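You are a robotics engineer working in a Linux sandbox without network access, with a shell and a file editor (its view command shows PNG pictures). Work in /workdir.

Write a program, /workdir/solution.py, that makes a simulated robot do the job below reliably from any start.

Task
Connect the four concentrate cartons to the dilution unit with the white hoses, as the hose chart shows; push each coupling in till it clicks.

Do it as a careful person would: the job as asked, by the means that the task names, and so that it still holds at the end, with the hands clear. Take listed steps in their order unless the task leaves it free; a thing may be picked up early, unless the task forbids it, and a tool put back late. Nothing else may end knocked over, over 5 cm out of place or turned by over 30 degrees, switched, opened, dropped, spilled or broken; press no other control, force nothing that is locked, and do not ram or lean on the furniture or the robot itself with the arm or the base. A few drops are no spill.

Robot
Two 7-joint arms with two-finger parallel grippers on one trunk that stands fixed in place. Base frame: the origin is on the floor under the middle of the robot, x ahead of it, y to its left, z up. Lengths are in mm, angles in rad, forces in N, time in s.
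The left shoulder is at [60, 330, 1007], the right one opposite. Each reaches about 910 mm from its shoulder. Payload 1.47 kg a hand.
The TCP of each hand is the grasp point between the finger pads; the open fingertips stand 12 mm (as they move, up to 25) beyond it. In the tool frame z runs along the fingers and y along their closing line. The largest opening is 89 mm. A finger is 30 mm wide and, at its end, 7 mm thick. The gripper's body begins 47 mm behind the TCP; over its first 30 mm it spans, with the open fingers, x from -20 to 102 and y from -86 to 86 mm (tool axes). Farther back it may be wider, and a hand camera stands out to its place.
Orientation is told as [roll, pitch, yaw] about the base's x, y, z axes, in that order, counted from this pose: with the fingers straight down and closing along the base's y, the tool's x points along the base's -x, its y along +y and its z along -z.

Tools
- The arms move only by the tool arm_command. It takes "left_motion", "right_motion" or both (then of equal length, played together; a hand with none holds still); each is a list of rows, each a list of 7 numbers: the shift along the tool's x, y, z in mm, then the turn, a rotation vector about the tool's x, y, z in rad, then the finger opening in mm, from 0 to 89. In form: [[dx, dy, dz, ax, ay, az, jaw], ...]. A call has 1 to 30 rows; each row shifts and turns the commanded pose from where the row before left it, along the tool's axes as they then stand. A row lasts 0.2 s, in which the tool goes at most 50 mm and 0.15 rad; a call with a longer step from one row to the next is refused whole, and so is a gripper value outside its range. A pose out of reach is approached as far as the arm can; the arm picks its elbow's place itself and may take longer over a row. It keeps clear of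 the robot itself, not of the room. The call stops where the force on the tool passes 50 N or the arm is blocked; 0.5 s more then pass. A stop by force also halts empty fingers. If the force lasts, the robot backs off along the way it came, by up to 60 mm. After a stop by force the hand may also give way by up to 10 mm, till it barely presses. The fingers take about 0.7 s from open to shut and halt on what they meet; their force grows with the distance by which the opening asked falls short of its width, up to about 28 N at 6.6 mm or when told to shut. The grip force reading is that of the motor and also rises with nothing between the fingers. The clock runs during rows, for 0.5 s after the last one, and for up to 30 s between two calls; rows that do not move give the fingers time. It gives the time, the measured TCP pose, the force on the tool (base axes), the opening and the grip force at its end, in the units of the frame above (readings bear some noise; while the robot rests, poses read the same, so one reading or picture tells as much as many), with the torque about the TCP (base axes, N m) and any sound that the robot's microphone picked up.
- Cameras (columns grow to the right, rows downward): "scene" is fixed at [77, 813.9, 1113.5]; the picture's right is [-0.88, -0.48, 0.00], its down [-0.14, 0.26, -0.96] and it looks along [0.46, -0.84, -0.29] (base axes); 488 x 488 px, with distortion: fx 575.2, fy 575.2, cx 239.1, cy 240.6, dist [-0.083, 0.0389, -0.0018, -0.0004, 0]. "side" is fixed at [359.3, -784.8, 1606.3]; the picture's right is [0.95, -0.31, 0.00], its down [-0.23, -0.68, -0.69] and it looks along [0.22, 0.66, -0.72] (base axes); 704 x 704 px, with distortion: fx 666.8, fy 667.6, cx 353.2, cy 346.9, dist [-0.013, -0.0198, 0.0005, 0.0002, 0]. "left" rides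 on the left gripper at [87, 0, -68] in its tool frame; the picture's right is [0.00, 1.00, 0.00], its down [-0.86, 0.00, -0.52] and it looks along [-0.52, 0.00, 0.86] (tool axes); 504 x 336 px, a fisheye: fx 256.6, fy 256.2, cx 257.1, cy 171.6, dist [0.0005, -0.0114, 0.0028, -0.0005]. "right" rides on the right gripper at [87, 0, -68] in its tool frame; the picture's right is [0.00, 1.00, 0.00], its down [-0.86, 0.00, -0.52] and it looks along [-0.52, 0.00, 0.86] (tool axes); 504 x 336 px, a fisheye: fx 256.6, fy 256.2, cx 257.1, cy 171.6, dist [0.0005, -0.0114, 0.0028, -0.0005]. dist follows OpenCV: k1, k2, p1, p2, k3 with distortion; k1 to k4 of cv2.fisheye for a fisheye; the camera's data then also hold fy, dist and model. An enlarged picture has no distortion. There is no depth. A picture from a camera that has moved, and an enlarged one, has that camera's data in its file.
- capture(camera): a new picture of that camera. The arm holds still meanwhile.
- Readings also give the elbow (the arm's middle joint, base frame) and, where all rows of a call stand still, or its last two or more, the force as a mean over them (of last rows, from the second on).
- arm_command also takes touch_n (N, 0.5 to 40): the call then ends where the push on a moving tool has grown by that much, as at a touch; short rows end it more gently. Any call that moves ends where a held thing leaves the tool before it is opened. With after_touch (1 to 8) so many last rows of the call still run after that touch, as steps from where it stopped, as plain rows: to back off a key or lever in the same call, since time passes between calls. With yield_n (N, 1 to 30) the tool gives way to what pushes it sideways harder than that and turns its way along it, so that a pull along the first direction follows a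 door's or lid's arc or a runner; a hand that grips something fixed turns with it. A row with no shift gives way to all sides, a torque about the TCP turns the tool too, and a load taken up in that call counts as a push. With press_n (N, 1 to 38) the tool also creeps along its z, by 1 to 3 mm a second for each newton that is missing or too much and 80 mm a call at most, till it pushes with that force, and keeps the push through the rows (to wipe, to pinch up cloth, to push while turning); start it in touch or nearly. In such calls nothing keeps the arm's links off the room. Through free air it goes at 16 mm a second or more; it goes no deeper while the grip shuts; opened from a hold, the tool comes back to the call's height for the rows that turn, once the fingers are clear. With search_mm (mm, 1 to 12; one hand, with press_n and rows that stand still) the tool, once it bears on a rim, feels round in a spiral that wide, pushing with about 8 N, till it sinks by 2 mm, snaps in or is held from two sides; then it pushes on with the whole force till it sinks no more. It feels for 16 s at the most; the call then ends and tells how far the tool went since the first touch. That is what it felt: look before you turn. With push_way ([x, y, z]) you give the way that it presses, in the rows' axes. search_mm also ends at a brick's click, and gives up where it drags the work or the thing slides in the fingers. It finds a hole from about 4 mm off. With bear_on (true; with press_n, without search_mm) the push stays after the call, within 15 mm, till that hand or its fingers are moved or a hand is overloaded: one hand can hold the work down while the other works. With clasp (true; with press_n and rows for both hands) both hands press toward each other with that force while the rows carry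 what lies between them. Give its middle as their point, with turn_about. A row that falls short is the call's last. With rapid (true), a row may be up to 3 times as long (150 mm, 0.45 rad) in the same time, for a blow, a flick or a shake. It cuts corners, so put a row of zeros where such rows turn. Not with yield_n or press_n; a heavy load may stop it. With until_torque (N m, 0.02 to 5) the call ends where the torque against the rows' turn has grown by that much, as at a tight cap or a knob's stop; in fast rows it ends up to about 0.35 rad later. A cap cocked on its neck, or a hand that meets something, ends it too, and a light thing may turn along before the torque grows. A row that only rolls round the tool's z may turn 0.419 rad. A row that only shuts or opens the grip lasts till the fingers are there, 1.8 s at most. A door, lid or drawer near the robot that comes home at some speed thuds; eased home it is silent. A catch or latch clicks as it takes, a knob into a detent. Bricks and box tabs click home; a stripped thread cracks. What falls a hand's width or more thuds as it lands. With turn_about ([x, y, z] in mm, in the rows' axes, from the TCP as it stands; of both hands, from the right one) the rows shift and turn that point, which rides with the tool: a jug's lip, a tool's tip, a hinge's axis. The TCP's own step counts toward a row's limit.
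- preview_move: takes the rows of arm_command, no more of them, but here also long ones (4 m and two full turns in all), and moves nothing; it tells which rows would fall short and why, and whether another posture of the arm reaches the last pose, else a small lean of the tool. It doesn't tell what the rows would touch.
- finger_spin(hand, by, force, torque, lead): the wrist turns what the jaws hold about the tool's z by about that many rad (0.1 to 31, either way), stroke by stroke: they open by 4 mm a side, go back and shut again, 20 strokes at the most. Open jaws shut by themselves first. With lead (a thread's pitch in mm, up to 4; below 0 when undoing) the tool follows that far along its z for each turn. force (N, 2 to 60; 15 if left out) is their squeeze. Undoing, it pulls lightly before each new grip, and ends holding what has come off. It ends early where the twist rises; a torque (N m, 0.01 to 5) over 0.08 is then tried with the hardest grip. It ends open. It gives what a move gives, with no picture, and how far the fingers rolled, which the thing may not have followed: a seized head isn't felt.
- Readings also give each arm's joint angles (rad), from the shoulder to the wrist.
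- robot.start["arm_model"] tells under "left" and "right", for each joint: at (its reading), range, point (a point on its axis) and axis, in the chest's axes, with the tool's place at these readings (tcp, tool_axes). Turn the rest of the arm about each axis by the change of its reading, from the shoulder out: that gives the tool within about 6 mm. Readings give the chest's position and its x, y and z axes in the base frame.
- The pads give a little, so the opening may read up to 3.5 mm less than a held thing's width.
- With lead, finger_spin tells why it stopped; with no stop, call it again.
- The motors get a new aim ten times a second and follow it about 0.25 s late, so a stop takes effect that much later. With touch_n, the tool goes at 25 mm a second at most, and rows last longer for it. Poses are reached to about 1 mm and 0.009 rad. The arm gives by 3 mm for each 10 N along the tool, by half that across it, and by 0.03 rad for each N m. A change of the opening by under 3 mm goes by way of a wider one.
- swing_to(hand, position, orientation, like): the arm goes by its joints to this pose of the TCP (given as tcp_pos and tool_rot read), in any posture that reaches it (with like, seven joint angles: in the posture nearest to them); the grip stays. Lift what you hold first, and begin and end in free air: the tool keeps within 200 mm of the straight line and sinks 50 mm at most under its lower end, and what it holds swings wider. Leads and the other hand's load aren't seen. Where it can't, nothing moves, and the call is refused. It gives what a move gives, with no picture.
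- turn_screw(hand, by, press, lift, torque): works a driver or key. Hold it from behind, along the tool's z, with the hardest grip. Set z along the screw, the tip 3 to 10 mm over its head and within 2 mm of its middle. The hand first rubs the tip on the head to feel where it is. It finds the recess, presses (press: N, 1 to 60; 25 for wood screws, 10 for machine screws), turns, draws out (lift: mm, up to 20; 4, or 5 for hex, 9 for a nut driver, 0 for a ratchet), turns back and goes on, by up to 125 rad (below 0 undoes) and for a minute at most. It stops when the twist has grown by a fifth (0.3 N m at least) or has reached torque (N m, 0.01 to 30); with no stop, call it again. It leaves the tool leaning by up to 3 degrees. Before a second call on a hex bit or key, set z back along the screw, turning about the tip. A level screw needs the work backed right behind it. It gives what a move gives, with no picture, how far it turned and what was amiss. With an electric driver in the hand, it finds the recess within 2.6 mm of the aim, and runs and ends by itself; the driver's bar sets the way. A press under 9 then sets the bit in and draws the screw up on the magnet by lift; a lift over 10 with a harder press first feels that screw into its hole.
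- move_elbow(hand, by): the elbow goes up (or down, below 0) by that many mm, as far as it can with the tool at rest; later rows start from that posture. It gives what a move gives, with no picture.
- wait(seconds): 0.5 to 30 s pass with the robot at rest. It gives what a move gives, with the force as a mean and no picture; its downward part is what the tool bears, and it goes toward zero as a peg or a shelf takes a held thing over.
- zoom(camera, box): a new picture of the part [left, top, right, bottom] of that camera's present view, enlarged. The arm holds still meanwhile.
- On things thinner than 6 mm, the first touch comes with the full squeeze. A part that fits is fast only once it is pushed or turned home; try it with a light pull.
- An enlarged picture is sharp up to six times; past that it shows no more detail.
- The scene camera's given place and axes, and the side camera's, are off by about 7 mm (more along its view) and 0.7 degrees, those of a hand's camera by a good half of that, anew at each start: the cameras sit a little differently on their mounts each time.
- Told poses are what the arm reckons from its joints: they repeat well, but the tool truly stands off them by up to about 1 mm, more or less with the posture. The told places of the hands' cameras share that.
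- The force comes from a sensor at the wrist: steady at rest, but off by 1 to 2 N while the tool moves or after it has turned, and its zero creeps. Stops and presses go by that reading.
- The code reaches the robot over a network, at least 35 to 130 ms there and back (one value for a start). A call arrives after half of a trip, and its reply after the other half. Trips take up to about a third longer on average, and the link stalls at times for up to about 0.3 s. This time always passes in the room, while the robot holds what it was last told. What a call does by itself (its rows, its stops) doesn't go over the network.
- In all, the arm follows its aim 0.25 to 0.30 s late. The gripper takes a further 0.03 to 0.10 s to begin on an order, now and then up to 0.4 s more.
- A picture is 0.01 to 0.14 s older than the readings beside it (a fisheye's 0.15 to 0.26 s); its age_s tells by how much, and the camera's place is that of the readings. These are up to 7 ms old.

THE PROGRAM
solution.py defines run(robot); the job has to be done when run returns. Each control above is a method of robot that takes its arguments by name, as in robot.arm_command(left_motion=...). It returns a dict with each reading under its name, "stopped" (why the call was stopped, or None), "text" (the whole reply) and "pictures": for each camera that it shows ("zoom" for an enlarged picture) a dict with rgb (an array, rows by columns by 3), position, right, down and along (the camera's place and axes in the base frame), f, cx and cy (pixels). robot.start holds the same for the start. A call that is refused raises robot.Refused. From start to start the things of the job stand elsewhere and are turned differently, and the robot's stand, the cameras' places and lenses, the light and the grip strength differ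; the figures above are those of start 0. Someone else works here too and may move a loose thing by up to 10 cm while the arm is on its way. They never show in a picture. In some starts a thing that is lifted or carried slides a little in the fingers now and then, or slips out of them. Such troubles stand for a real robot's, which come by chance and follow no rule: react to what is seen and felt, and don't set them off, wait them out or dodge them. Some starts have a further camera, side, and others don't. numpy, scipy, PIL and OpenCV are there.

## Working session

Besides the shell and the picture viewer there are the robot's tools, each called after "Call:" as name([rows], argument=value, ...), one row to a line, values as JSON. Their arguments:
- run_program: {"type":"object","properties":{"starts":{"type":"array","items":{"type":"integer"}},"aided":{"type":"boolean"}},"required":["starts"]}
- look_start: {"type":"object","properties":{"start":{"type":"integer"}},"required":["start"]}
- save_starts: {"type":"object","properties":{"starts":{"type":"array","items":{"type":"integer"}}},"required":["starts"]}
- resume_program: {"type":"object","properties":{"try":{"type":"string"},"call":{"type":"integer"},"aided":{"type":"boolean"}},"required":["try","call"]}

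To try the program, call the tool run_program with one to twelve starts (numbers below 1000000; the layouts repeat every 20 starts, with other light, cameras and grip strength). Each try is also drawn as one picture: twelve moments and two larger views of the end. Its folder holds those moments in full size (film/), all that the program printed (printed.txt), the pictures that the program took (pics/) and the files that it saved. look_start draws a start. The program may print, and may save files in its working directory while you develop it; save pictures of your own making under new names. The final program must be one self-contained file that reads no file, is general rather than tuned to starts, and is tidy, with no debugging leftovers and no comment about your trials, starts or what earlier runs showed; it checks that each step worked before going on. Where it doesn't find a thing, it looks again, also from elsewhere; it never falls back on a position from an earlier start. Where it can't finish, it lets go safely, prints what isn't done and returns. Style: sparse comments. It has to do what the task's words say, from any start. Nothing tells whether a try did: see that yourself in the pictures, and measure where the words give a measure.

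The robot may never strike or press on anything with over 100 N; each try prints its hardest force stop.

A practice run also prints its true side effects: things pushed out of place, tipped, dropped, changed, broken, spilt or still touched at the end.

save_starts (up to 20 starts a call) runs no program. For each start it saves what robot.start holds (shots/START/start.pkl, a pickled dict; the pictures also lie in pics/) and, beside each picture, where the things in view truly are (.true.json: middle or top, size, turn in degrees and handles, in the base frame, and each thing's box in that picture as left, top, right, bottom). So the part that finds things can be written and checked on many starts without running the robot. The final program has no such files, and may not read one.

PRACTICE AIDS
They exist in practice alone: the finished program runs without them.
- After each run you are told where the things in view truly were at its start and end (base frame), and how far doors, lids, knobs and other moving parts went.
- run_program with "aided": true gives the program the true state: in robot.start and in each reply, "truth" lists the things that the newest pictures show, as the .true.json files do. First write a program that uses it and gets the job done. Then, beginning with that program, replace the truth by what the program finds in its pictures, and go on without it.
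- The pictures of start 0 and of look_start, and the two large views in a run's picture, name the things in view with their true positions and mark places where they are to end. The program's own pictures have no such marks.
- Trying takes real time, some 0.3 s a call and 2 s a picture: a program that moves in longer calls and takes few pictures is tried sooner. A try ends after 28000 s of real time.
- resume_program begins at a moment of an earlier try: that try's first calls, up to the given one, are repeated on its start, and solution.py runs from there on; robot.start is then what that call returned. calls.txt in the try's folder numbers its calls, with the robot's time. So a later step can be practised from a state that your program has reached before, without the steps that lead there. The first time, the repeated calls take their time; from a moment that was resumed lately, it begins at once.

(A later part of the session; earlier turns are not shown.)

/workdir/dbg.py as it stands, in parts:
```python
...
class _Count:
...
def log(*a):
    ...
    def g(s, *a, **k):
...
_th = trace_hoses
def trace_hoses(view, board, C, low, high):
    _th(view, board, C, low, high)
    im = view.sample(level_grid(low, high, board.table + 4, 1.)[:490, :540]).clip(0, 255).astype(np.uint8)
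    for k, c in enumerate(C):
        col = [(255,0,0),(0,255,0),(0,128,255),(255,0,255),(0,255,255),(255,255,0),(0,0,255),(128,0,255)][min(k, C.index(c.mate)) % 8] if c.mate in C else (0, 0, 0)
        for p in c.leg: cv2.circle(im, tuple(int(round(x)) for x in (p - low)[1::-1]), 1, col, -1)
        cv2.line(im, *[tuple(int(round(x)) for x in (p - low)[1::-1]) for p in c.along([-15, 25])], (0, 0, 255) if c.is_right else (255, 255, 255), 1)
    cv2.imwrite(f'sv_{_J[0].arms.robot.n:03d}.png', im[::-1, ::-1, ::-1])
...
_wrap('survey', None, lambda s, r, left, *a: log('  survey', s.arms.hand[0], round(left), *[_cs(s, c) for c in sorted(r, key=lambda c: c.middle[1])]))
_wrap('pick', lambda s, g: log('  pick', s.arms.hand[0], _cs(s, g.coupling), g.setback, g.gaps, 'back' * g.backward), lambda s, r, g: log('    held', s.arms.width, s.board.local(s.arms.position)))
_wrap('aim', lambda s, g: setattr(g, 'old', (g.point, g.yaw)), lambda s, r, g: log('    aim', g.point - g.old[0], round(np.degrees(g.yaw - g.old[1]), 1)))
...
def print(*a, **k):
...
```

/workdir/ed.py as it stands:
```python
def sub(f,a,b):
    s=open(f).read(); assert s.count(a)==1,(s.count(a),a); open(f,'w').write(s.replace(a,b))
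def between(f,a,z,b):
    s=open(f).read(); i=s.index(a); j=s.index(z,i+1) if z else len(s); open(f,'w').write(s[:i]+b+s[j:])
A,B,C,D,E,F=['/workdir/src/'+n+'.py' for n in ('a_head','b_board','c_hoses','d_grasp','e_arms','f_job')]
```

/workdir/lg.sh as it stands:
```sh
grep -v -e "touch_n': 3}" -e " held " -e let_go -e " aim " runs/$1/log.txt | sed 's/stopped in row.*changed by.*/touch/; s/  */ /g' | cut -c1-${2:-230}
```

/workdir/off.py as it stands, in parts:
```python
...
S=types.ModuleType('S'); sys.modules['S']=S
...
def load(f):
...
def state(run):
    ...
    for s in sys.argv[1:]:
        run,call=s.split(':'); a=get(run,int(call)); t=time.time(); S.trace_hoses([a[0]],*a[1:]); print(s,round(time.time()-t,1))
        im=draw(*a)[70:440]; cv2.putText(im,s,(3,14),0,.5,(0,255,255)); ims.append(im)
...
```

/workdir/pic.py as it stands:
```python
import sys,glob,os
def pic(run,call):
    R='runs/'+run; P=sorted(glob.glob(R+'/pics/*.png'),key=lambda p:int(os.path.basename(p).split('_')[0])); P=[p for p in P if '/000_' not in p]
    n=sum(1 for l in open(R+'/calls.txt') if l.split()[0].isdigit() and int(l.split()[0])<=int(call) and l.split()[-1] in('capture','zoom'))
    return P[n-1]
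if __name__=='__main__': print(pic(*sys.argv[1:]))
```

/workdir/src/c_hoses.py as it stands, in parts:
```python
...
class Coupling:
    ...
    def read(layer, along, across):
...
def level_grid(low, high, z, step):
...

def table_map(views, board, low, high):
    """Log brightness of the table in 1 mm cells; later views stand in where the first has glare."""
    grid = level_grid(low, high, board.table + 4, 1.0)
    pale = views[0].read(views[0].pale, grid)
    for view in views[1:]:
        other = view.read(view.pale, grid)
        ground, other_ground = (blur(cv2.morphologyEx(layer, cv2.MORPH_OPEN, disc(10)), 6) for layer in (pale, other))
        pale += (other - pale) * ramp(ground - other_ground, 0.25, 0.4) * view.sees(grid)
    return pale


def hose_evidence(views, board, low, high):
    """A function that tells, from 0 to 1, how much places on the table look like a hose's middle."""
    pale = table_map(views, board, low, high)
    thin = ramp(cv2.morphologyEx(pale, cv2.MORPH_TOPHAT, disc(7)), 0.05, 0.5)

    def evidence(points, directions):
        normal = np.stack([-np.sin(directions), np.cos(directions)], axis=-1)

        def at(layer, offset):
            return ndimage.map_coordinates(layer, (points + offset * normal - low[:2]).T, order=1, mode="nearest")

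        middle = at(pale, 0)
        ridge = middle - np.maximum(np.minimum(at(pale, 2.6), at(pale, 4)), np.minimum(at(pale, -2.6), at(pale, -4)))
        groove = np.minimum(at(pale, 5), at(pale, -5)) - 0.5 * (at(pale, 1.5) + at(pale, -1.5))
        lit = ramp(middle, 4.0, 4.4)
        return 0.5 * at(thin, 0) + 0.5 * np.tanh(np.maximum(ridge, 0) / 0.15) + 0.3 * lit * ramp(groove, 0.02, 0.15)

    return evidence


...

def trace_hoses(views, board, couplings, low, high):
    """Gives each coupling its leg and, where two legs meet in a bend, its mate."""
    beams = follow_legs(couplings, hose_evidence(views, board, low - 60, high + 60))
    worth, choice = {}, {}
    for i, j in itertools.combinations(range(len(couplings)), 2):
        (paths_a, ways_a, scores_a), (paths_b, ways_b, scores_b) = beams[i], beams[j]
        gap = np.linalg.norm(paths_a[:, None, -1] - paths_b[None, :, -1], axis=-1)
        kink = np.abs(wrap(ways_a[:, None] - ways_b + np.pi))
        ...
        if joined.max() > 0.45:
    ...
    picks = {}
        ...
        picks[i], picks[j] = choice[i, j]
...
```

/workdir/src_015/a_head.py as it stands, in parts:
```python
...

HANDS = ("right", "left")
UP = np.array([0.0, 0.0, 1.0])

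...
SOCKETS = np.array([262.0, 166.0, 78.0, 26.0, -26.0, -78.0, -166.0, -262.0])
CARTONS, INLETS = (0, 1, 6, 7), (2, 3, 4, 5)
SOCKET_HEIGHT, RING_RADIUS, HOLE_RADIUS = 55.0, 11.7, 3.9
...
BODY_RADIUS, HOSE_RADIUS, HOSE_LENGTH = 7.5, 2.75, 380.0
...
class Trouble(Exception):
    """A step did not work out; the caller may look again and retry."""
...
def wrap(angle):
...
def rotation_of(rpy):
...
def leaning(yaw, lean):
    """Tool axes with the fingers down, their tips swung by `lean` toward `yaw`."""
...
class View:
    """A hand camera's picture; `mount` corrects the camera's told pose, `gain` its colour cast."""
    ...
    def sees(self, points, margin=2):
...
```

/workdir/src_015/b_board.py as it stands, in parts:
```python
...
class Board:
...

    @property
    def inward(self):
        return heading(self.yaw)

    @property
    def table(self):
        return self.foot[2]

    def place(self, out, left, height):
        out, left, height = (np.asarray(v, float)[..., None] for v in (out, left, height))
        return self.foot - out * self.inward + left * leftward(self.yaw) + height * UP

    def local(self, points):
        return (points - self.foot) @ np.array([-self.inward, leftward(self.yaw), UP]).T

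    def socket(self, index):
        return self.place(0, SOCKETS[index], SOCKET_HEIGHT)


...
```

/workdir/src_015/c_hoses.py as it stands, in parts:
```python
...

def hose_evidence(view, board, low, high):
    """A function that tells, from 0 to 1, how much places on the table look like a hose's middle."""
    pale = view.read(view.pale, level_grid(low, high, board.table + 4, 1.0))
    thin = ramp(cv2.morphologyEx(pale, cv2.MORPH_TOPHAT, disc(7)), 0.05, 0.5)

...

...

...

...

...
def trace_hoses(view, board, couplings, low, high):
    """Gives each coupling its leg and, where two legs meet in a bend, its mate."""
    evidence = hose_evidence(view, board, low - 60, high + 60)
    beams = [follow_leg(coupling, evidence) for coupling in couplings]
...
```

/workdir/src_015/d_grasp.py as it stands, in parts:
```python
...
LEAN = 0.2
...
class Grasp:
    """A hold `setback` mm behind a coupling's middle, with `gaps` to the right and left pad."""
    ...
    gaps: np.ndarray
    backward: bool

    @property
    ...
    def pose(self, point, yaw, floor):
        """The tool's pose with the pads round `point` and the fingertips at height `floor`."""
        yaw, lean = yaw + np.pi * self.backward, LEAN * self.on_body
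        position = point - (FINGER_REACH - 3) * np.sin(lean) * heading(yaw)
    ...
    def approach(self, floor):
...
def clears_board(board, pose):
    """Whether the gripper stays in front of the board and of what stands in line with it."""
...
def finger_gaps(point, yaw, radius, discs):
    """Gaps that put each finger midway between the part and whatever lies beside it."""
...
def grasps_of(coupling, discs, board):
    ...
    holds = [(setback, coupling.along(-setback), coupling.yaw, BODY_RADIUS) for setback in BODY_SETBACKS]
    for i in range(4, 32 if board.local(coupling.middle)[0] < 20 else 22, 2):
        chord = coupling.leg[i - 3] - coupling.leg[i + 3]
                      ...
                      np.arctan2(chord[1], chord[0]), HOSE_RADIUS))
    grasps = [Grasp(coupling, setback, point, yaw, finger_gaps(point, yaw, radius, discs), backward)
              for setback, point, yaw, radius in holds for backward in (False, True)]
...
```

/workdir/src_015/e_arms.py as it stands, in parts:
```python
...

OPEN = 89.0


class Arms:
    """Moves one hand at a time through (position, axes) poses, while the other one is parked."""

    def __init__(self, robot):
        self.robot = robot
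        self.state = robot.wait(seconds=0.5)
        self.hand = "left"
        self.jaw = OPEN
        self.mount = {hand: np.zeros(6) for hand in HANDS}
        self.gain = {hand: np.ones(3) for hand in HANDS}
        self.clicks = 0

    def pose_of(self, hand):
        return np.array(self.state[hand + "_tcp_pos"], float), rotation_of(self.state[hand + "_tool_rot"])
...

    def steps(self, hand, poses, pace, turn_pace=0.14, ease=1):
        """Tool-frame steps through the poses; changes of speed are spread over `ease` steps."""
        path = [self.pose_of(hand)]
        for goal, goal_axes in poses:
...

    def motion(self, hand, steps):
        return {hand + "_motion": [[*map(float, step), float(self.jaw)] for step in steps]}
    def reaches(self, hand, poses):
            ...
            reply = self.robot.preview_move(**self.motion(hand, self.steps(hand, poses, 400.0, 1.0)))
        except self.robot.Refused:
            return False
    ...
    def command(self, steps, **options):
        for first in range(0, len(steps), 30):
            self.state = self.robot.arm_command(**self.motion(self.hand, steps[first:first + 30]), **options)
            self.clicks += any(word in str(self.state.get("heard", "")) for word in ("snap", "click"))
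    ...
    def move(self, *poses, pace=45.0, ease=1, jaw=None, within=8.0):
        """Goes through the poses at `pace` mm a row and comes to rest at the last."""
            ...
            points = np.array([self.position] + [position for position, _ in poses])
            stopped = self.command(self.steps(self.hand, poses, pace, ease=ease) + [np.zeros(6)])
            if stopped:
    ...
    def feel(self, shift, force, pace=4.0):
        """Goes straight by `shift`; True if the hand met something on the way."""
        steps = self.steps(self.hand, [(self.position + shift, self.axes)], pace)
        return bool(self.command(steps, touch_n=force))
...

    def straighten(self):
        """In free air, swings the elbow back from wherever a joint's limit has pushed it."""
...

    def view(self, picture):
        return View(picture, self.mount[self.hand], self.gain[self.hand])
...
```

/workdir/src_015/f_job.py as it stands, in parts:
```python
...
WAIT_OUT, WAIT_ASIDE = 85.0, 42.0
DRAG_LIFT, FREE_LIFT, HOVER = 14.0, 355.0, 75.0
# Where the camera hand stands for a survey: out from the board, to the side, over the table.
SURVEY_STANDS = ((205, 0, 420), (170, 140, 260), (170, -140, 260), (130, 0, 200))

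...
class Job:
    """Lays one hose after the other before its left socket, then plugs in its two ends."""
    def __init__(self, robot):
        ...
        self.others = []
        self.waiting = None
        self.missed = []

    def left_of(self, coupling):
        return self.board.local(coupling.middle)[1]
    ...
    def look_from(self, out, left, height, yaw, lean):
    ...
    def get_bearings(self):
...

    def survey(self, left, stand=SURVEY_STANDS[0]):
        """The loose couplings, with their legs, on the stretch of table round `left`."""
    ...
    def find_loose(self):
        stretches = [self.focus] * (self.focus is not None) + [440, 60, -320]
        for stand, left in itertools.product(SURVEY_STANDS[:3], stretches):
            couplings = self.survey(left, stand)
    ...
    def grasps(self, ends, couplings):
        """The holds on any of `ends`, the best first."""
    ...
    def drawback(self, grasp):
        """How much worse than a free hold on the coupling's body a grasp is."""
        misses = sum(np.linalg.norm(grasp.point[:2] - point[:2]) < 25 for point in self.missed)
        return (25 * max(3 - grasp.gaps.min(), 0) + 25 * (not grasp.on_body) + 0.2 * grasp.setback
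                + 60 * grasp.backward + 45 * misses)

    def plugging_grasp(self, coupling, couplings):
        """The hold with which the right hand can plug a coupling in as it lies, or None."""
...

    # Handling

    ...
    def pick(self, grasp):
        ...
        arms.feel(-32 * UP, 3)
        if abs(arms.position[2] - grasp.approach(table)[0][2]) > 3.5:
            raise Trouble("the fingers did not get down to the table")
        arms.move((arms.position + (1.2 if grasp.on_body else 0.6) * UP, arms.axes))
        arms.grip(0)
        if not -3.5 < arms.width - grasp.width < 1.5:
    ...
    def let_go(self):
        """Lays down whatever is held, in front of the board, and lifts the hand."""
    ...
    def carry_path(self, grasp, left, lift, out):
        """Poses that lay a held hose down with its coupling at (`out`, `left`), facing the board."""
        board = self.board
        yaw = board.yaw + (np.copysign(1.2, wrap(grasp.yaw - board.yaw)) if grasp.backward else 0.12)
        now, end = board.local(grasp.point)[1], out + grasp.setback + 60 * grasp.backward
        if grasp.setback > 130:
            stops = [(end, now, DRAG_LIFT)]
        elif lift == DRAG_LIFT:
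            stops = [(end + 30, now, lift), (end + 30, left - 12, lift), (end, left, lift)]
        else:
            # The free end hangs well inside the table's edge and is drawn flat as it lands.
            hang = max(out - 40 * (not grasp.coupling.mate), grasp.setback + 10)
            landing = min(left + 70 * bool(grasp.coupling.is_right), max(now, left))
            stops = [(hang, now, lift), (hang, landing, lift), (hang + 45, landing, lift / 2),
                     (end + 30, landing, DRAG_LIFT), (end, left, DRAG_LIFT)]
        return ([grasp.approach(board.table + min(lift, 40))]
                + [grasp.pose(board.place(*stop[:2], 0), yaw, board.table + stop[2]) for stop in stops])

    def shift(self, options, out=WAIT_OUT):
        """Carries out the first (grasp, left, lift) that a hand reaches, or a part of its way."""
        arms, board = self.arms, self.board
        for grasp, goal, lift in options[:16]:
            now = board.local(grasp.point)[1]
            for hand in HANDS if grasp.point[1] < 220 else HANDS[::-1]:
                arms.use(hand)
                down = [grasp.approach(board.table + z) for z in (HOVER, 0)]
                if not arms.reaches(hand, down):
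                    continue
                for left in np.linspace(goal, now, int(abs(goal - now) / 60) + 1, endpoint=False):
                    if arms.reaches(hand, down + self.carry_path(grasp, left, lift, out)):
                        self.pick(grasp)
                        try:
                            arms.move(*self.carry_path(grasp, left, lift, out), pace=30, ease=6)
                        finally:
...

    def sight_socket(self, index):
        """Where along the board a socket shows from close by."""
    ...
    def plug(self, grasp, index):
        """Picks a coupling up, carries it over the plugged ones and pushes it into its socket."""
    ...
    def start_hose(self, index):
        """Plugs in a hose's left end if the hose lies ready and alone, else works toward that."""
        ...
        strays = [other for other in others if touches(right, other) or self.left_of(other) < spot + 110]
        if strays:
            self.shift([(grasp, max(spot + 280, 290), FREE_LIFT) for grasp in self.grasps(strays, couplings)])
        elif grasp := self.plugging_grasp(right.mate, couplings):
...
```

View /workdir/v/m.png

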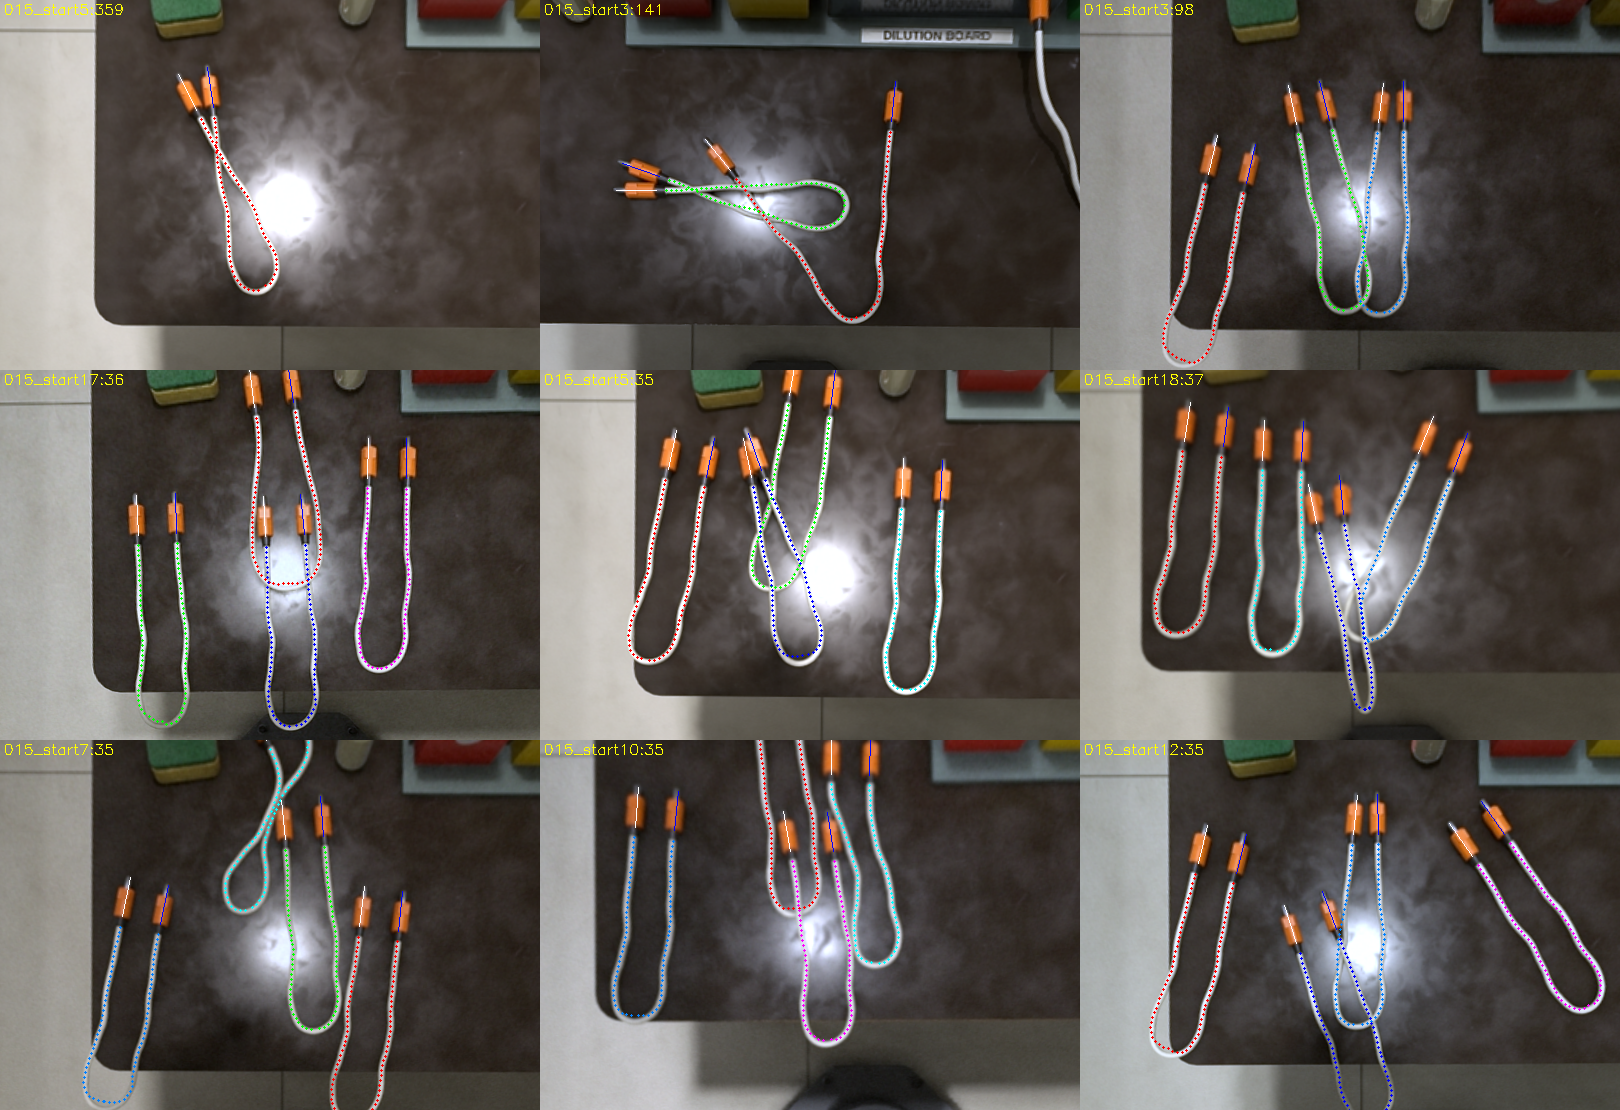

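```bash
cd /workdir && cat > p2.py <<'E'
from ed import *
between(C,'def table_map','    thin = ramp','''def hose_evidence(view, board, low, high):
    """A function that tells, from 0 to 1, how much places on the table look like a hose's middle."""
    pale = view.read(view.pale, level_grid(low, high, board.table + 4, 1.0))
''')
sub(C,"def trace_hoses(views, ","def trace_hoses(view, ")
sub(C,"hose_evidence(views, board, low - 60","hose_evidence(view, board, low - 60")
# ---- grasps
sub(D,"    backward: bool\n","")
sub(D,"yaw, lean = yaw + np.pi * self.backward, LEAN * self.on_body","lean = LEAN * self.on_body")
sub(D,"range(4, 32 if board.local(coupling.middle)[0] < 20 else 22, 2)","range(4, 32, 2)")
between(D,"    grasps = [Grasp(coupling",None,'''    grasps = [Grasp(coupling, setback, point, yaw, finger_gaps(point, yaw, radius, discs))
              for setback, point, yaw, radius in holds]
    return [grasp for grasp in grasps if clears_board(board, grasp.approach(board.table))]


''')
# ---- arms
sub(A,'HANDS = ("right", "left")\n','HANDS = {"right": -1, "left": 1}\n')
sub(E,'''OPEN = 89.0

''','''OPEN = 89.0
SHOULDER = np.array([60.0, 330.0, 1007.0])
ARM_LENGTH, WRIST_OFFSET, HAND_LENGTH = 632.0, 76.0, 247.0


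def wrist_room(hand, inward, poses):
    """The least angle between a wrist and its stop, which lies where the hand points along the arm."""
    x, y, z = np.array([position - HAND_LENGTH * axes[:, 2] - SHOULDER * [1, HANDS[hand], 1]
                        for position, axes in poses]).T
    if np.hypot(np.hypot(x, y) - WRIST_OFFSET, z).max() > ARM_LENGTH:
        return -np.inf
    yaws = np.array([np.arctan2(-axes[0, 1], axes[1, 1]) for _, axes in poses])
    return min((yaws - np.arctan2(y, x)) * HANDS[hand] * (-1 if inward else 1))

''')
between(E,"    def pose_of","    @property\n    def width",'''    @property
    def position(self):
        return np.array(self.state[self.hand + "_tcp_pos"], float)

    @property
    def axes(self):
        return rotation_of(self.state[self.hand + "_tool_rot"])

    @property
    def joints(self):
        return [float(angle) for angle in self.state[self.hand + "_joint angles"]]

    @property
    def inward(self):
        """Whether the wrist is on that side of its stop from which it turns toward the other arm."""
        return self.joints[6] > 0

''')
sub(E,"def steps(self, hand, poses,","def steps(self, poses,")
sub(E,"path = [self.pose_of(hand)]","path = [(self.position, self.axes)]")
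between(E,"    def motion(","        except self.robot.Refused",'''    def motion(self, steps):
        return {self.hand + "_motion": [[*map(float, step), float(self.jaw)] for step in steps]}

    def reaches(self, poses):
        try:
            reply = self.robot.preview_move(**self.motion(self.steps(poses, 400.0, 1.0)))
''')
sub(E,"self.motion(self.hand, steps[first","self.motion(steps[first")
sub(E,"self.steps(self.hand, poses, pace","self.steps(poses, pace")
sub(E,"self.steps(self.hand, [(self.position + shift","self.steps([(self.position + shift")
between(E,"    def straighten(","    def view(",'''    def swing(self, position, orientation, like):
        with suppress(self.robot.Refused):
            self.state = self.robot.swing_to(hand=self.hand, position=position.tolist(),
                                             orientation=list(orientation), like=like)

    def straighten(self):
        """In free air, swings the elbow back from wherever a joint's limit has pushed it."""
        first, second, third, fourth, _, sixth, seventh = self.joints
        if abs(third) > 0.35:
            self.swing(self.position, self.state[self.hand + "_tool_rot"],
                       [wrap(first + third), float(second * np.cos(third)), 0.0, fourth, 0.0, sixth, seventh])

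    def park(self, inward=False):
        side = HANDS[self.hand]
        position, yaws = np.array([340.0, side * 470, 1100.0]), {False: side * 0.68, True: side * 0.24}
        self.move((position, leaning(yaws[self.inward], 0)))
        if self.inward != inward or abs(self.joints[2]) > 0.35:
            self.swing(position, [0.0, 0.0, yaws[inward]], [-0.46, -0.6, 0.0, 2.2, 0.0, 1.55, 2.9 if inward else -2.9])

    def use(self, hand, inward=False):
        if hand != self.hand:
            self.park()
            self.hand = hand
        if inward != self.inward:
            self.park(inward)

    def get_ready(self, poses):
        """Takes a hand, and a side of its wrist's stop, that can go through the poses; False if none can."""
        for hand in HANDS:
            rooms = [wrist_room(hand, inward, poses) for inward in (False, True)]
            if max(rooms) > -0.65:
                self.use(hand, bool(rooms[0] < min(-0.35, rooms[1])))
                if self.reaches(poses):
                    return True
        return False

''')
# ---- job
sub(F,'''SURVEY_STANDS = ((205, 0, 420), (170, 140, 260), (170, -140, 260), (130, 0, 200))''',
'''HIGH_STANDS = ((205, 0, 420), (150, -70, 380), (230, 70, 380))
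LOW_STANDS = ((170, 140, 260), (170, -140, 260), (130, 0, 200))''')
sub(F,"        self.waiting = None\n        self.missed = []\n","        self.missed = []\n        self.setbacks = self.clearings = 0\n")
sub(F,"def survey(self, left, stand=SURVEY_STANDS[0]):",'''def stands(self):
        """After each setback the first look is from elsewhere, which shifts glare and shadows."""
        return HIGH_STANDS[self.setbacks % len(HIGH_STANDS)], *LOW_STANDS

    def survey(self, left, stand):''')
sub(F,"itertools.product(SURVEY_STANDS[:3], stretches)","itertools.product(self.stands(), stretches)")
sub(F,'''        return (25 * max(3 - grasp.gaps.min(), 0) + 25 * (not grasp.on_body) + 0.2 * grasp.setback
                + 60 * grasp.backward + 45 * misses)''','''        return 25 * max(3 - grasp.gaps.min(), 0) + 25 * (not grasp.on_body) + 0.2 * grasp.setback + 45 * misses''')
between(F,"    def plugging_grasp","    # Handling",'''    def descent(self, grasp):
        return [grasp.approach(self.board.table + height) for height in (HOVER, 0)]

    def plugging_grasp(self, coupling, couplings, index):
        """A hold, with the hand ready for it, by which a coupling can be plugged in as it lies; or None."""
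        home = self.board.place(20, SOCKETS[index], SOCKET_HEIGHT + 20), leaning(self.board.yaw, LEAN)
        for grasp in self.grasps([coupling], couplings):
            if grasp.on_body and self.drawback(grasp) < 60 and self.arms.get_ready(self.descent(grasp) + [home]):
                return grasp
        return None

''')
sub(F,'''        if abs(arms.position[2] - grasp.approach(table)[0][2]) > 3.5:
            raise Trouble("the fingers did not get down to the table")
        arms.move((arms.position + (1.2 if grasp.on_body else 0.6) * UP, arms.axes))
''','''        height = arms.position[2] - grasp.approach(table)[0][2]
        if height > 3.5:
            raise Trouble("the fingers did not get down to the table")
        arms.move((arms.position + max(1.2 if grasp.on_body else 0.6, -2 - height) * UP, arms.axes))
''')
between(F,"        yaw = board.yaw + (np.copysign","    def sight_socket",'''        now, end = board.local(grasp.point)[1], out + grasp.setback
        if lift == DRAG_LIFT:
            stops = [(end + 30, now, lift), (end + 30, left - 12, lift), (end, left, lift)]
        else:
            # The free end hangs well inside the table's edge and is drawn flat as it lands.
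            hang = max(out - 40 * (not grasp.coupling.mate), min(grasp.setback + 10, 125))
            landing = min(left + 70 * bool(grasp.coupling.is_right), max(now, left))
            stops = [(hang, now, lift), (hang, landing, lift), (max(hang + 45, end - 50), landing, lift / 2),
                     (end + 30, landing, DRAG_LIFT), (end, left, DRAG_LIFT)]
        return ([grasp.approach(board.table + min(lift, 40))]
                + [grasp.pose(board.place(*stop[:2], 0), board.yaw + 0.12, board.table + stop[2]) for stop in stops])

    def shift(self, options, out=WAIT_OUT):
        """Carries out the first (grasp, left, lift) that a hand reaches, or a part of its way."""
        arms, board = self.arms, self.board
        for grasp, goal, lift in options[:16]:
            now = board.local(grasp.point)[1]
            for left in np.linspace(goal, now, int(abs(goal - now) / 60) + 1, endpoint=False):
                if arms.get_ready(self.descent(grasp) + self.carry_path(grasp, left, lift, out)):
                    self.pick(grasp)
                    try:
                        arms.move(*self.carry_path(grasp, left, lift, out), pace=30, ease=6)
                    finally:
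                        self.focus = board.local(arms.position)[1] + 90
                    self.let_go()
                    return
        raise Trouble("no hand can take hold of the hose")

''')
between(F,"        if strays:\n",None,'''        if strays and self.clearings < 4:
            self.clearings += 1
            self.shift([(grasp, max(spot + 280, 290), FREE_LIFT) for grasp in self.grasps(strays, couplings)])
        elif grasp := self.plugging_grasp(right.mate, couplings, index):
            self.others = [other.middle for other in others]
            self.plug(grasp, index)
        else:
            self.shift([(grasp, spot + 110, DRAG_LIFT) for grasp in self.grasps([right.mate], couplings)])
        self.focus = spot + 90

    def find_free_end(self, anchor, target):
        """The loose end of the hose that is plugged into socket `anchor`, and all couplings round it."""
        board = self.board
        between = board.place(WAIT_OUT, (SOCKETS[anchor] + SOCKETS[target]) / 2, 0)
        for stand, left in itertools.product(self.stands(), (SOCKETS[anchor] - 20, SOCKETS[target] + 40)):
            couplings = self.survey(left, stand)
            ends = [end for end in couplings if not end.mate
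                    and np.linalg.norm(end.leg[-1] - board.socket(anchor)) < HOSE_LENGTH / 2 + 100
                    and all(np.linalg.norm(end.middle - other) > 15 for other in self.others)]
            if ends:
                return min(ends, key=lambda end: np.linalg.norm(end.middle - between)), couplings
        raise Trouble("the hose's free end does not show")

    def finish_hose(self, anchor, target):
        """Plugs in the free end of the hose in socket `anchor`, or moves it to where that can be done."""
        end, couplings = self.find_free_end(anchor, target)
        if grasp := self.plugging_grasp(end, couplings, target):
            self.plug(grasp, target)
            return
        # The hose stays on its own side of the plugged leg, or it would spring back.
        forward = self.board.place(60, SOCKETS[anchor], 0) - end.leg[-1]
        spot = SOCKETS[anchor] + np.copysign(WAIT_ASIDE, np.cross(forward, end.leg[-18] - end.leg[-1])[2])
        self.shift([(grasp, spot, DRAG_LIFT) for grasp in self.grasps([end], couplings)], 62)

    def connect(self, first, second):
        self.clearings = 0
        for _ in range(30):
            try:
                if first in self.plugged:
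                    self.finish_hose(first, second)
                elif second in self.plugged:
                    self.finish_hose(second, first)
                else:
                    self.start_hose(first)
            except self.mishaps as mishap:
                self.recover(mishap)
            if {first, second} <= self.plugged:
                self.focus = min([self.board.local(other)[1] + 170 for other in self.others] + [440])
                return
        raise Trouble("a hose could not be connected")

    def recover(self, mishap):
        print("Trying again:", mishap)
        self.setbacks += 1
        if self.board:
            with suppress(*self.mishaps):
                self.let_go()

    def seated(self):
        """The sockets in which a coupling shows."""
        arms, board, seen = self.arms, self.board, set()
        arms.use("right")
        for left in (130, -130):
            view = self.look_from(130, left, 260, 0, 0.1)
            bodies = board.place(np.arange(8, 25, 4), SOCKETS[:, None], SOCKET_HEIGHT)
            shown = view.read(view.orange, bodies) * view.sees(bodies)
            seen.update(np.flatnonzero(shown.mean(axis=1) > 0.5).tolist())
        return seen

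    def unfinished(self):
        return [pair for pair in self.pairs if not set(pair) <= self.plugged]

    def work(self):
        for _ in range(3):
            try:
                self.get_bearings()
                break
            except self.mishaps as mishap:
                self.recover(mishap)
        else:
            raise Trouble("the board and its chart could not be measured")
        for _ in range(2):
            for pair in self.unfinished():
                self.connect(*pair)
            self.plugged &= self.seated()
            if not self.unfinished():
                return


def run(robot):
    job = Job(robot)
    try:
        job.work()
    except job.mishaps as mishap:
        print("Giving up:", mishap)
    with suppress(*job.mishaps):
        if job.board:
            job.let_go()
        job.arms.park()
    for first, second in job.unfinished():
        print(f"Not connected: {SOCKET_NAMES[first]} and {SOCKET_NAMES[second]}")
    if not job.pairs:
        print("No hose is connected")
''')
sub(A,"CARTONS, INLETS =",'''SOCKET_NAMES = ("carton 1", "carton 2", "inlet A", "inlet B", "inlet C", "inlet D", "carton 3", "carton 4")
CARTONS, INLETS =''')
sub('dbg.py',", 'back' * g.backward)",", 'INW' * s.arms.inward)")
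E
python p2.py; sed -i 's/S.trace_hoses(\[a\[0\]\],\*a\[1:\])/S.trace_hoses(*a)/' off.py; sed -i 's/self.setbacks/self.failures/g; s/After each setback/After each failure/' src/f_job.py; cat sm.py; ./mk.sh runs/015_start3/state_136.pkl
```

```text
import sys,glob,re
for d in sorted(glob.glob(f'runs/{int(sys.argv[1]):03d}_*'),key=lambda d:int(d.split('start')[1])):
    L=open(d+'/log.txt').read().split('\n'); o=[]
    for l in L:
        n=l[1:].split(' ')[0]
        if ' shift ' in l and '!!' not in l: o.append('H' if '355' in l else 'd')
        elif ' pick ' in l and '!!' not in l: o[-1]+=(l.split('pick ')[1][0] if o[-1] in 'Hd' else '')+('t' if float(l.split(') ')[1].split()[0])>20 else '')+('b' if 'back' in l else '')
        elif ' plug ' in l and '!!' not in l: o.append('P'+l[-1])
        elif 'press_n' in l: o[-1]+='s'
        elif 'REACH' in l: o.append('REACH@'+n)
        elif '!!' in l: o.append('!'+('slip' if 'left the tool' in l else l.split('(',1)[1][5:34])+'@'+n)
        if 'thud' in l: o.append('thud@'+n)
    print(d.split('_')[1],L[-2].split(']')[0][1:],'snaps',sum(' snap ' in l for l in L),'|',' '.join(o))
1206 solution.py
```

```bash
cd /workdir && wc -l src/*.py dbg.py; sed -i "s/('b' if 'back' in l else '')/('i' if 'INW' in l else '')/" sm.py
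```

```text
  145 src/a_head.py
  147 src/b_board.py
  180 src/c_hoses.py
   89 src/d_grasp.py
  159 src/e_arms.py
  411 src/f_job.py
   74 dbg.py
 1205 total
```

Call:
resume_program(try="015_start3", call=136)

```text
start 3: the program ran to its end; ended at 561 s after 205 calls; force stops 0; side effects: none; picture: runs/016_start3/film.png
truly, at the start (base frame, mm): white suction hose middle [399.0, 427.0, 734.0]; orange hose coupling middle [520.0, 419.0, 737.0], turned -103.0 degrees; orange hose coupling middle [512.0, 381.0, 737.0], turned -103.0 degrees; white suction hose middle [456.0, 295.0, 735.0]; orange hose coupling middle [571.0, 337.0, 737.0], turned -78.0 degrees; orange hose coupling middle [575.0, 305.0, 737.0], turned -75.0 degrees; white suction hose middle [454.0, 245.0, 736.0]; orange hose coupling middle [572.0, 250.0, 738.0], turned -97.0 degrees; orange hose coupling middle [574.0, 227.0, 737.0], turned -90.0 degrees; white suction hose middle [469.0, 175.0, 734.0]; orange hose coupling middle [590.0, 187.0, 737.0], turned -94.0 degrees; orange hose coupling middle [587.0, 148.0, 737.0], turned -94.0 degrees; blue spray button middle [670.0, 200.0, 837.0], slid to -0.0 (shut 0.0, open 5.0); blue spray head middle [670.0, 200.0, 805.0], turned 0.0 degrees; yellow concentrate carton middle [700.0, 6.0, 813.0], turned -90.0 degrees; dilution unit middle [700.0, -160.0, 834.0], turned -90.0 degrees
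truly, at the end (base frame, mm): white suction hose middle [542.0, -18.0, 769.0]; orange hose coupling middle [644.0, 101.0, 786.0], turned -89.0 degrees; orange hose coupling middle [644.0, -134.0, 786.0], turned -90.0 degrees; white suction hose middle [536.0, -90.0, 766.0]; orange hose coupling middle [644.0, -186.0, 786.0], turned 88.0 degrees; orange hose coupling middle [644.0, 5.0, 785.0], turned 91.0 degrees; white suction hose middle [544.0, -206.0, 765.0]; orange hose coupling middle [643.0, -83.0, 786.0], turned -88.0 degrees; orange hose coupling middle [644.0, -326.0, 786.0], turned -91.0 degrees; white suction hose middle [536.0, -330.0, 760.0]; orange hose coupling middle [644.0, -239.0, 786.0], turned -89.0 degrees; orange hose coupling middle [644.0, -422.0, 786.0], turned -91.0 degrees; white spray button middle [662.0, -605.0, 839.0], slid to -0.0 (shut 0.0, open 5.0); white spray head middle [662.0, -605.0, 807.0], turned 70.0 degrees
truly, parts that move: blue spray button slides from 0 (shut) to 5 (open) mm: -0 at the start, -0 to -0 on the way, -0 at the end; white spray button slides from 0 (shut) to 5 (open) mm: -0 at the start, -0 to -0 on the way, -0 at the end; dip tube of the white head turns from -32 (shut) to 32 (open) degrees: -0.1 at the start, -0.1 to -0.1 on the way, -0.1 at the end; dip tube of the blue head turns from -32 (shut) to 32 (open) degrees: -0.1 at the start, -0.1 to -0.1 on the way, -0.1 at the end
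plugged 8
```

```bash
cd /workdir; python sm.py 16; ./lg.sh 016_start3 200 | head -32; R=runs/016_start3; python m.py 5 360 $(ls $R/sv_*.png | head -8) $(python pic.py 016_start3 200) $(python pic.py 016_start3 205)
```

```text
start3 205 561s snaps 6 | Hlt P2 P6s drt P1 drt P4ss dl P0 P3s
[1 215s] STEP (2,) [5, 7]
[6 219s] survey r 125 (86,43,-5° 0.87 R) (141,214,39° 0.79 L) (155,289,71° 0.78 R) (174,293,91° 0.85 L)
[6 219s] shift [(316, 355.0)]
[11 237s] pick l (174,293,91° 0.85 L) 135.5 [6.5 6.5] 
[24 262s] STEP (2,) [5, 7]
[29 267s] survey l 126 (86,50,-4° 0.86 R) (139,214,43° 0.75 L) (88,310,-3° 0.82 R) (87,329,-8° 0.85 L)
[32 275s] plug 2
[32 275s] pick r (139,214,43° 0.75 L) 8.0 [6.5 6.5] 
[40 289s] ring -0.1
[42 291s] cmd r {'touch_n': 17} [26.4 76.5 74.5] F [4.7, 0.6, -2.2] w 14.7 snap touch
[44 296s] STEP (2, 6) [2, 5, 7]
[48 299s] survey r 58 (52,37,5° 0.87 ?) (87,311,-2° 0.82 R) (86,330,-7° 0.84 L)
[49 299s] plug 6
[49 299s] pick r (52,37,5° 0.87 ?) 8.0 [6.5 6.5] 
[58 314s] ring 1.9
[60 317s] cmd r {'touch_n': 17} [ 33.3 -163.2 76. ] F [-0.3, 0.2, -0.3] w 14.7 touch
[63 328s] STEP (1,) [2, 5, 6, 7]
[68 333s] survey l 440 (89,310,-3° 0.82 R) (89,328,-10° 0.81 L) (150,540,-13° 0.87 R) (142,578,-12° 0.87 L)
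[68 333s] shift [(124, 14.0)]
[70 338s] pick r (89,310,-3° 0.82 R) 45.5 [6.5 4.2] 
[82 358s] STEP (1,) [2, 5, 6, 7]
[87 363s] survey r 214 (85,130,1° 0.86 R) (144,280,48° 0.75 L)
[88 363s] plug 1
[88 363s] pick r (144,280,48° 0.75 L) 8.0 [6.5 6.5] 
[96 376s] ring -1.1
[100 381s] cmd r {'touch_n': 17} [ 27.4 165. 74.8] F [-0.7, -0.4, 0.0] w 14.7 snap touch
[102 386s] STEP (1, 4) [1, 2, 5, 6, 7]
[106 388s] survey r 146 (42,147,9° 0.84 ?)
[106 388s] shift [(124, 14.0)]
[107 388s] pick r (42,147,9° 0.84 ?) 45.5 [6.5 4.5] 
[119 407s] STEP (1, 4) [1, 2, 5, 6, 7]
[123 410s] survey r 146 (42,104,-20° 0.84 ?)Traceback (most recent call last):
  File "/workdir/pic.py", line 6, in <module>
    if __name__=='__main__': print(pic(*sys.argv[1:]))
                                   ~~~^^^^^^^^^^^^^^^
  File "/workdir/pic.py", line 5, in pic
    return P[n-1]
           ~^^^^^
IndexError: list index out of range
```

View /workdir/v/m.png

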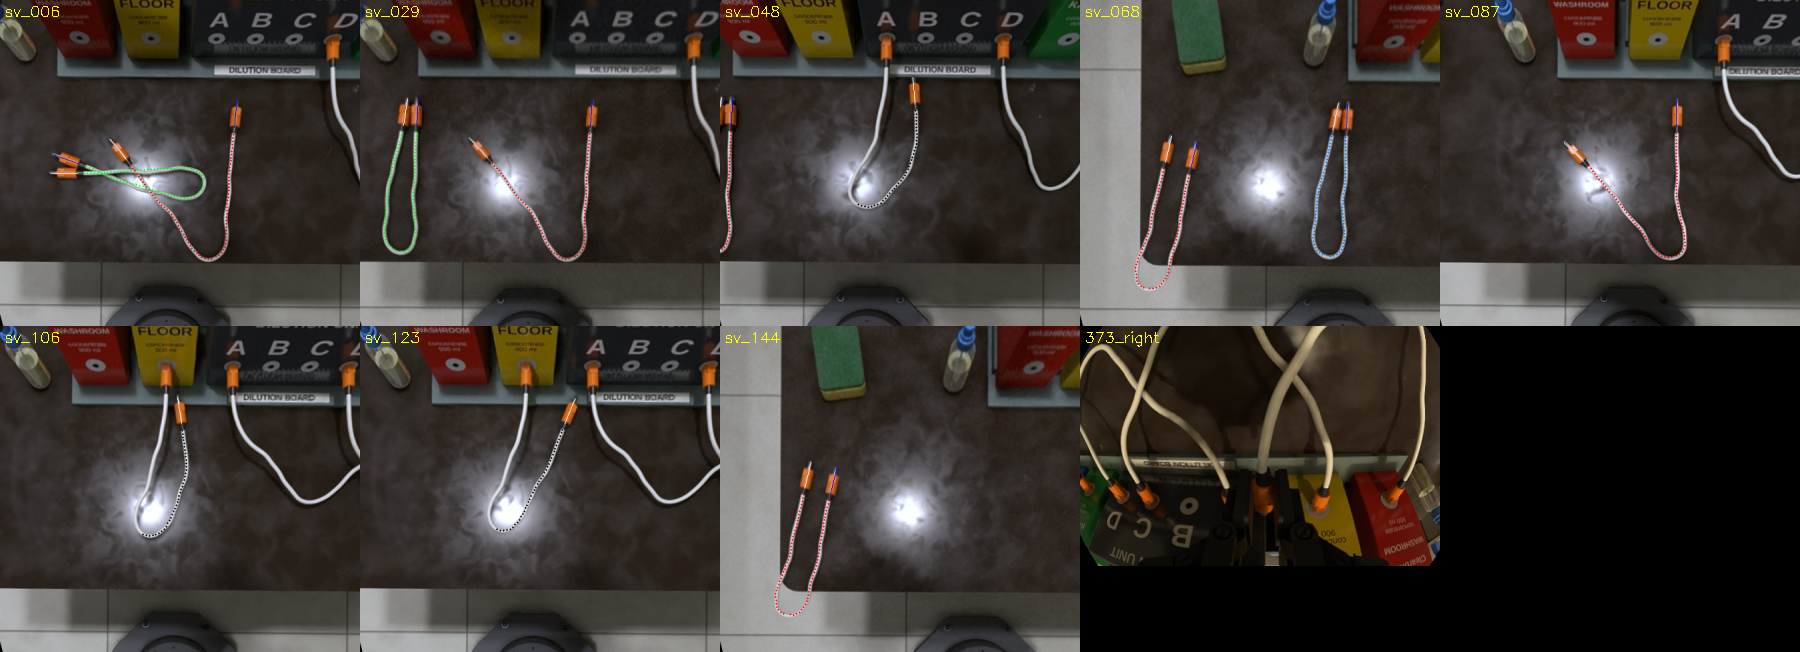

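```bash
cd /workdir && grep -h -e "held" -e " ring" -e "touch_n': 17" -e press_n -e " plug " -e "touch_n': 4" runs/016_start3/log.txt | sed 's/stopped in row.*changed by.*/touch/; s/  */ /g' | cut -c1-190 | tail -22; ls runs/016_start3/pics | sort -n | tail -4; cat > t.py <<'E'
from off import *
import os
b,a=state('016_start3'); P=sorted(glob.glob('runs/016_start3/pics/*.png'),key=lambda p:int(os.path.basename(p).split('_')[0]))
bodies=b.place(np.arange(8,25,4),S.SOCKETS[:,None],55)
for p in P[-2:]+[p for p in P if 'zoom' not in p][1:8]:
    v=S.View(load(p),a['mount']['right' if 'right' in p else 'left'],a['gain']['right' if 'right' in p else 'left']); print(p[-13:],(v.read(v.orange,bodies)*v.sees(bodies)).mean(1).round(2))
E
python t.py
```

```text
[77 349s] held 4.8 [135. 311.4 26.4]
[88 363s] plug 1
[94 373s] held 15.3 [156.2 269.6 28.4]
[96 376s] ring -1.1
[100 381s] cmd r {'touch_n': 17} [ 27.4 165. 74.8] F [-0.7, -0.4, 0.0] w 14.7 snap touch
[114 399s] held 4.8 [ 87.1 139.9 25.4]
[124 410s] plug 4
[130 420s] held 14.7 [ 58.5 111.1 28. ]
[132 422s] ring 0.6
[135 426s] cmd r {'touch_n': 17} [ 33.4 -27.1 72. ] F [1.9, 0.3, -0.4] w 14.7 touch
[136 428s] cmd r {'press_n': 18, 'search_mm': 7} [ 30.7 -28.6 73.2] F [-4.4, 1.8, 0.2] w 14.7 None
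[137 445s] cmd r {'press_n': 25, 'search_mm': 11} [ 24.6 -27. 75.4] F [0.1, -0.3, 0.0] w 14.7 snap stopped in row 3 (right hand): it sank and bears again, or is held fro
[151 472s] held 14.7 [160.4 542.1 28.8]
[164 494s] plug 0
[171 505s] held 14.7 [170.6 387.3 28.9]
[173 508s] ring -2.4
[176 512s] cmd r {'touch_n': 17} [ 25.3 260.7 76. ] F [0.2, 2.6, -0.9] w 14.7 snap touch
[184 521s] plug 3
[190 531s] held 14.7 [ 65.5 208.1 28.4]
[192 534s] ring -0.0
[196 538s] cmd r {'touch_n': 17} [34. 27.3 72.4] F [-0.2, 0.2, 0.1] w 14.7 touch
[197 540s] cmd r {'press_n': 18, 'search_mm': 7} [18.1 24.2 76.1] F [-0.6, 0.0, 0.3] w 14.7 snap stopped in row 3 (right hand): it sank and bears again, or is held fro
382_right.json
382_right.png
384_right.json
384_right.png
382_right.png [0.98 0.99 1.   0.9  0.91 0.93 0.88 0.9 ]
384_right.png [0.94 0.91 0.92 0.8  0.81 0.76 0.73 0.74]
/179_left.png [0.13 0.   0.   0.   0.   0.   0.   0.  ]
/195_left.png [0.43 0.   0.   0.   0.   0.97 0.   0.9 ]
203_right.png [0.   0.   0.15 0.   0.   0.   0.   0.  ]
210_right.png [0.09 0.49 0.   0.   0.   0.96 0.   0.  ]
216_right.png [0.2  0.   1.   0.   0.   0.99 0.   0.96]
222_right.png [0.26 0.   0.   0.   0.   0.79 0.   0.  ]
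229_right.png [0.   0.   0.86 0.   0.   0.06 0.   0.72]
```

```bash
cd /workdir && cat > ins.py <<'E'
import glob,re,sys,numpy as np
SO=[262,166,78,26,-26,-78,-166,-262]
num=lambda s:np.array(re.findall(r'-?\d+\.?\d*',s),float)
rows=[]
for n in sys.argv[1:]:
  for f in sorted(glob.glob(f'runs/{int(n):03d}_*/log.txt')):
    i=None
    for l in open(f):
        if ' plug ' in l and '!!' not in l: i=int(l.split()[-1]); k=0
        elif ' pick ' in l and '!!' not in l: yaw=num(l.split('(')[1])[2]; sb=float(l.split(') ')[1].split()[0])
        elif ' held ' in l: h=num(l.split('held')[1])
        elif ' ring ' in l: r=float(l.split()[-1])
        elif "n': 17" in l or 'press_n' in l:
            k+=1; p=num(l.split('}')[1])[:3]
            if 'snap' in l: rows.append((i,k,r,p[1]-SO[i]-r,p[2]-h[3]-47.5,p[0]-sb,h[0],h[3],yaw))
R=np.array(rows); np.set_printoptions(precision=1,suppress=True,linewidth=150)
print('idx tries ring dleft dz out w heldz yaw')
for name,m in (('first plain',np.isin(R[:,0],(5,2,1,0))&(R[:,1]==1)),('second plain',~np.isin(R[:,0],(5,2,1,0))&(R[:,1]==1)),('first search',np.isin(R[:,0],(5,2,1,0))&(R[:,1]>1)),('second search',~np.isin(R[:,0],(5,2,1,0))&(R[:,1]>1))):
    print(name,m.sum(),R[m].mean(0),R[m].std(0))
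print(R[R[:,1]>2])
E
python ins.py 10 14 15 16
```

```text
idx tries ring dleft dz out w heldz yaw
first plain 35 [ 2.1  1.  -0.1 -0.1 -0.8 16.1 14.8 28.5 44.5] [ 1.8  0.   0.8  0.6  0.4  1.7  0.1  0.2 15.9]
second plain 29 [  5.2   1.    0.1  -0.3  -0.6  15.1  14.8  28.5 -10.2] [1.6 0.  0.8 0.7 0.6 2.  0.1 0.3 9.1]
first search 0 [nan nan nan nan nan nan nan nan nan] [nan nan nan nan nan nan nan nan nan]
second search 0 [nan nan nan nan nan nan nan nan nan] [nan nan nan nan nan nan nan nan nan]
[]/workdir/ins.py:19: RuntimeWarning: Mean of empty slice.
  print(name,m.sum(),R[m].mean(0),R[m].std(0))
numpy/_core/_methods.py:136: RuntimeWarning: invalid value encountered in divide
  ret = um.true_divide(
numpy/_core/_methods.py:222: RuntimeWarning: Degrees of freedom <= 0 for slice
  ret = _var(a, axis=axis, dtype=dtype, out=out, ddof=ddof,
numpy/_core/_methods.py:180: RuntimeWarning: invalid value encountered in divide
  arrmean = um.true_divide(arrmean, div, out=arrmean,
numpy/_core/_methods.py:211: RuntimeWarning: invalid value encountered in divide
  ret = um.true_divide(
```

```bash
cd /workdir && sed -i "s/if ' plug ' in l and '!!' not in l: i=int(l.split()\[-1\]); k=0/if re.search(r'\\\\]\\\\s+plug \\\\d',l): i=int(l.split()[-1]); kk=0/; s/k+=1; p=/kk+=1; p=/; s/rows.append((i,k,/rows.append((i,kk,/" ins.py; grep -c . ins.py; grep -m3 -A1 "n': 17" runs/015_start7/log.txt | cut -c1-200; python ins.py 10 14 15 16 2>/dev/null
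```

```text
20
[123 151s]     cmd r {'touch_n': 17} [ 22.4 -77.9  75.1] F [1.3, -1.6, -0.2] w 14.8 snap stopped in row 9 (right hand): the force on the tool changed by as muc
[125 156s] STEP (5, 7) [5]
--
[143 178s]     cmd r {'touch_n': 17} [  29.8 -260.7   75.3] F [-0.9, -1.0, 0.4] w 14.8  stopped in row 8 (right hand): the force on the tool changed by as muc
[144 180s]     cmd r {'press_n': 18, 'search_mm': 7} [  16.2 -262.1   77.3] F [-1.8, -0.4, 0.3] w 14.8 snap stopped in row 3 (right hand): it sank and bears again, or is held fro
--
[186 248s]     cmd r {'touch_n': 17} [24.1 78.3 74.8] F [2.8, 0.6, -2.3] w 14.8 snap stopped in row 9 (right hand): the force on the tool changed by as muc
[188 253s] STEP (2, 6) [2, 5, 7]
idx tries ring dleft dz out w heldz yaw
first plain 35 [ 2.1  1.  -0.1 -0.1 -0.8 16.1 14.8 28.5 44.5] [ 1.8  0.   0.8  0.6  0.4  1.7  0.1  0.2 15.9]
second plain 29 [  5.2   1.    0.1  -0.3  -0.6  15.1  14.8  28.5 -10.2] [1.6 0.  0.8 0.7 0.6 2.  0.1 0.3 9.1]
first search 0 [nan nan nan nan nan nan nan nan nan] [nan nan nan nan nan nan nan nan nan]
second search 0 [nan nan nan nan nan nan nan nan nan] [nan nan nan nan nan nan nan nan nan]
[]
```

```bash
cd /workdir && sed -i "s/elif ' held ' in l:/elif ' held ' in l and 'cmd' not in l:/" ins.py; python ins.py 10 14 15 16 2>/dev/null; sed -i 's/-e " held "/-e "  held "/' lg.sh
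```

```text
idx tries ring dleft dz out w heldz yaw
first plain 35 [ 2.1  1.  -0.1 -0.1 -0.8 16.1 14.8 28.5 44.5] [ 1.8  0.   0.8  0.6  0.4  1.7  0.1  0.2 15.9]
second plain 29 [  5.2   1.    0.1  -0.3  -0.6  15.1  14.8  28.5 -10.2] [1.6 0.  0.8 0.7 0.6 2.  0.1 0.3 9.1]
first search 14 [ 2.8  2.  -0.5 -1.4  0.7 13.4 14.8 28.7 43.4] [ 2.   0.   1.1  2.   0.5  1.1  0.1  0.3 15.7]
second search 17 [  5.5   2.1   0.8  -2.4   0.1  12.   14.8  28.5 -14.6] [ 1.4  0.2  1.3  1.8  0.7  2.5  0.2  0.3 15.8]
[[  4.    3.    0.6  -1.6  -0.1  11.6  14.7  28.  -20. ]]
```

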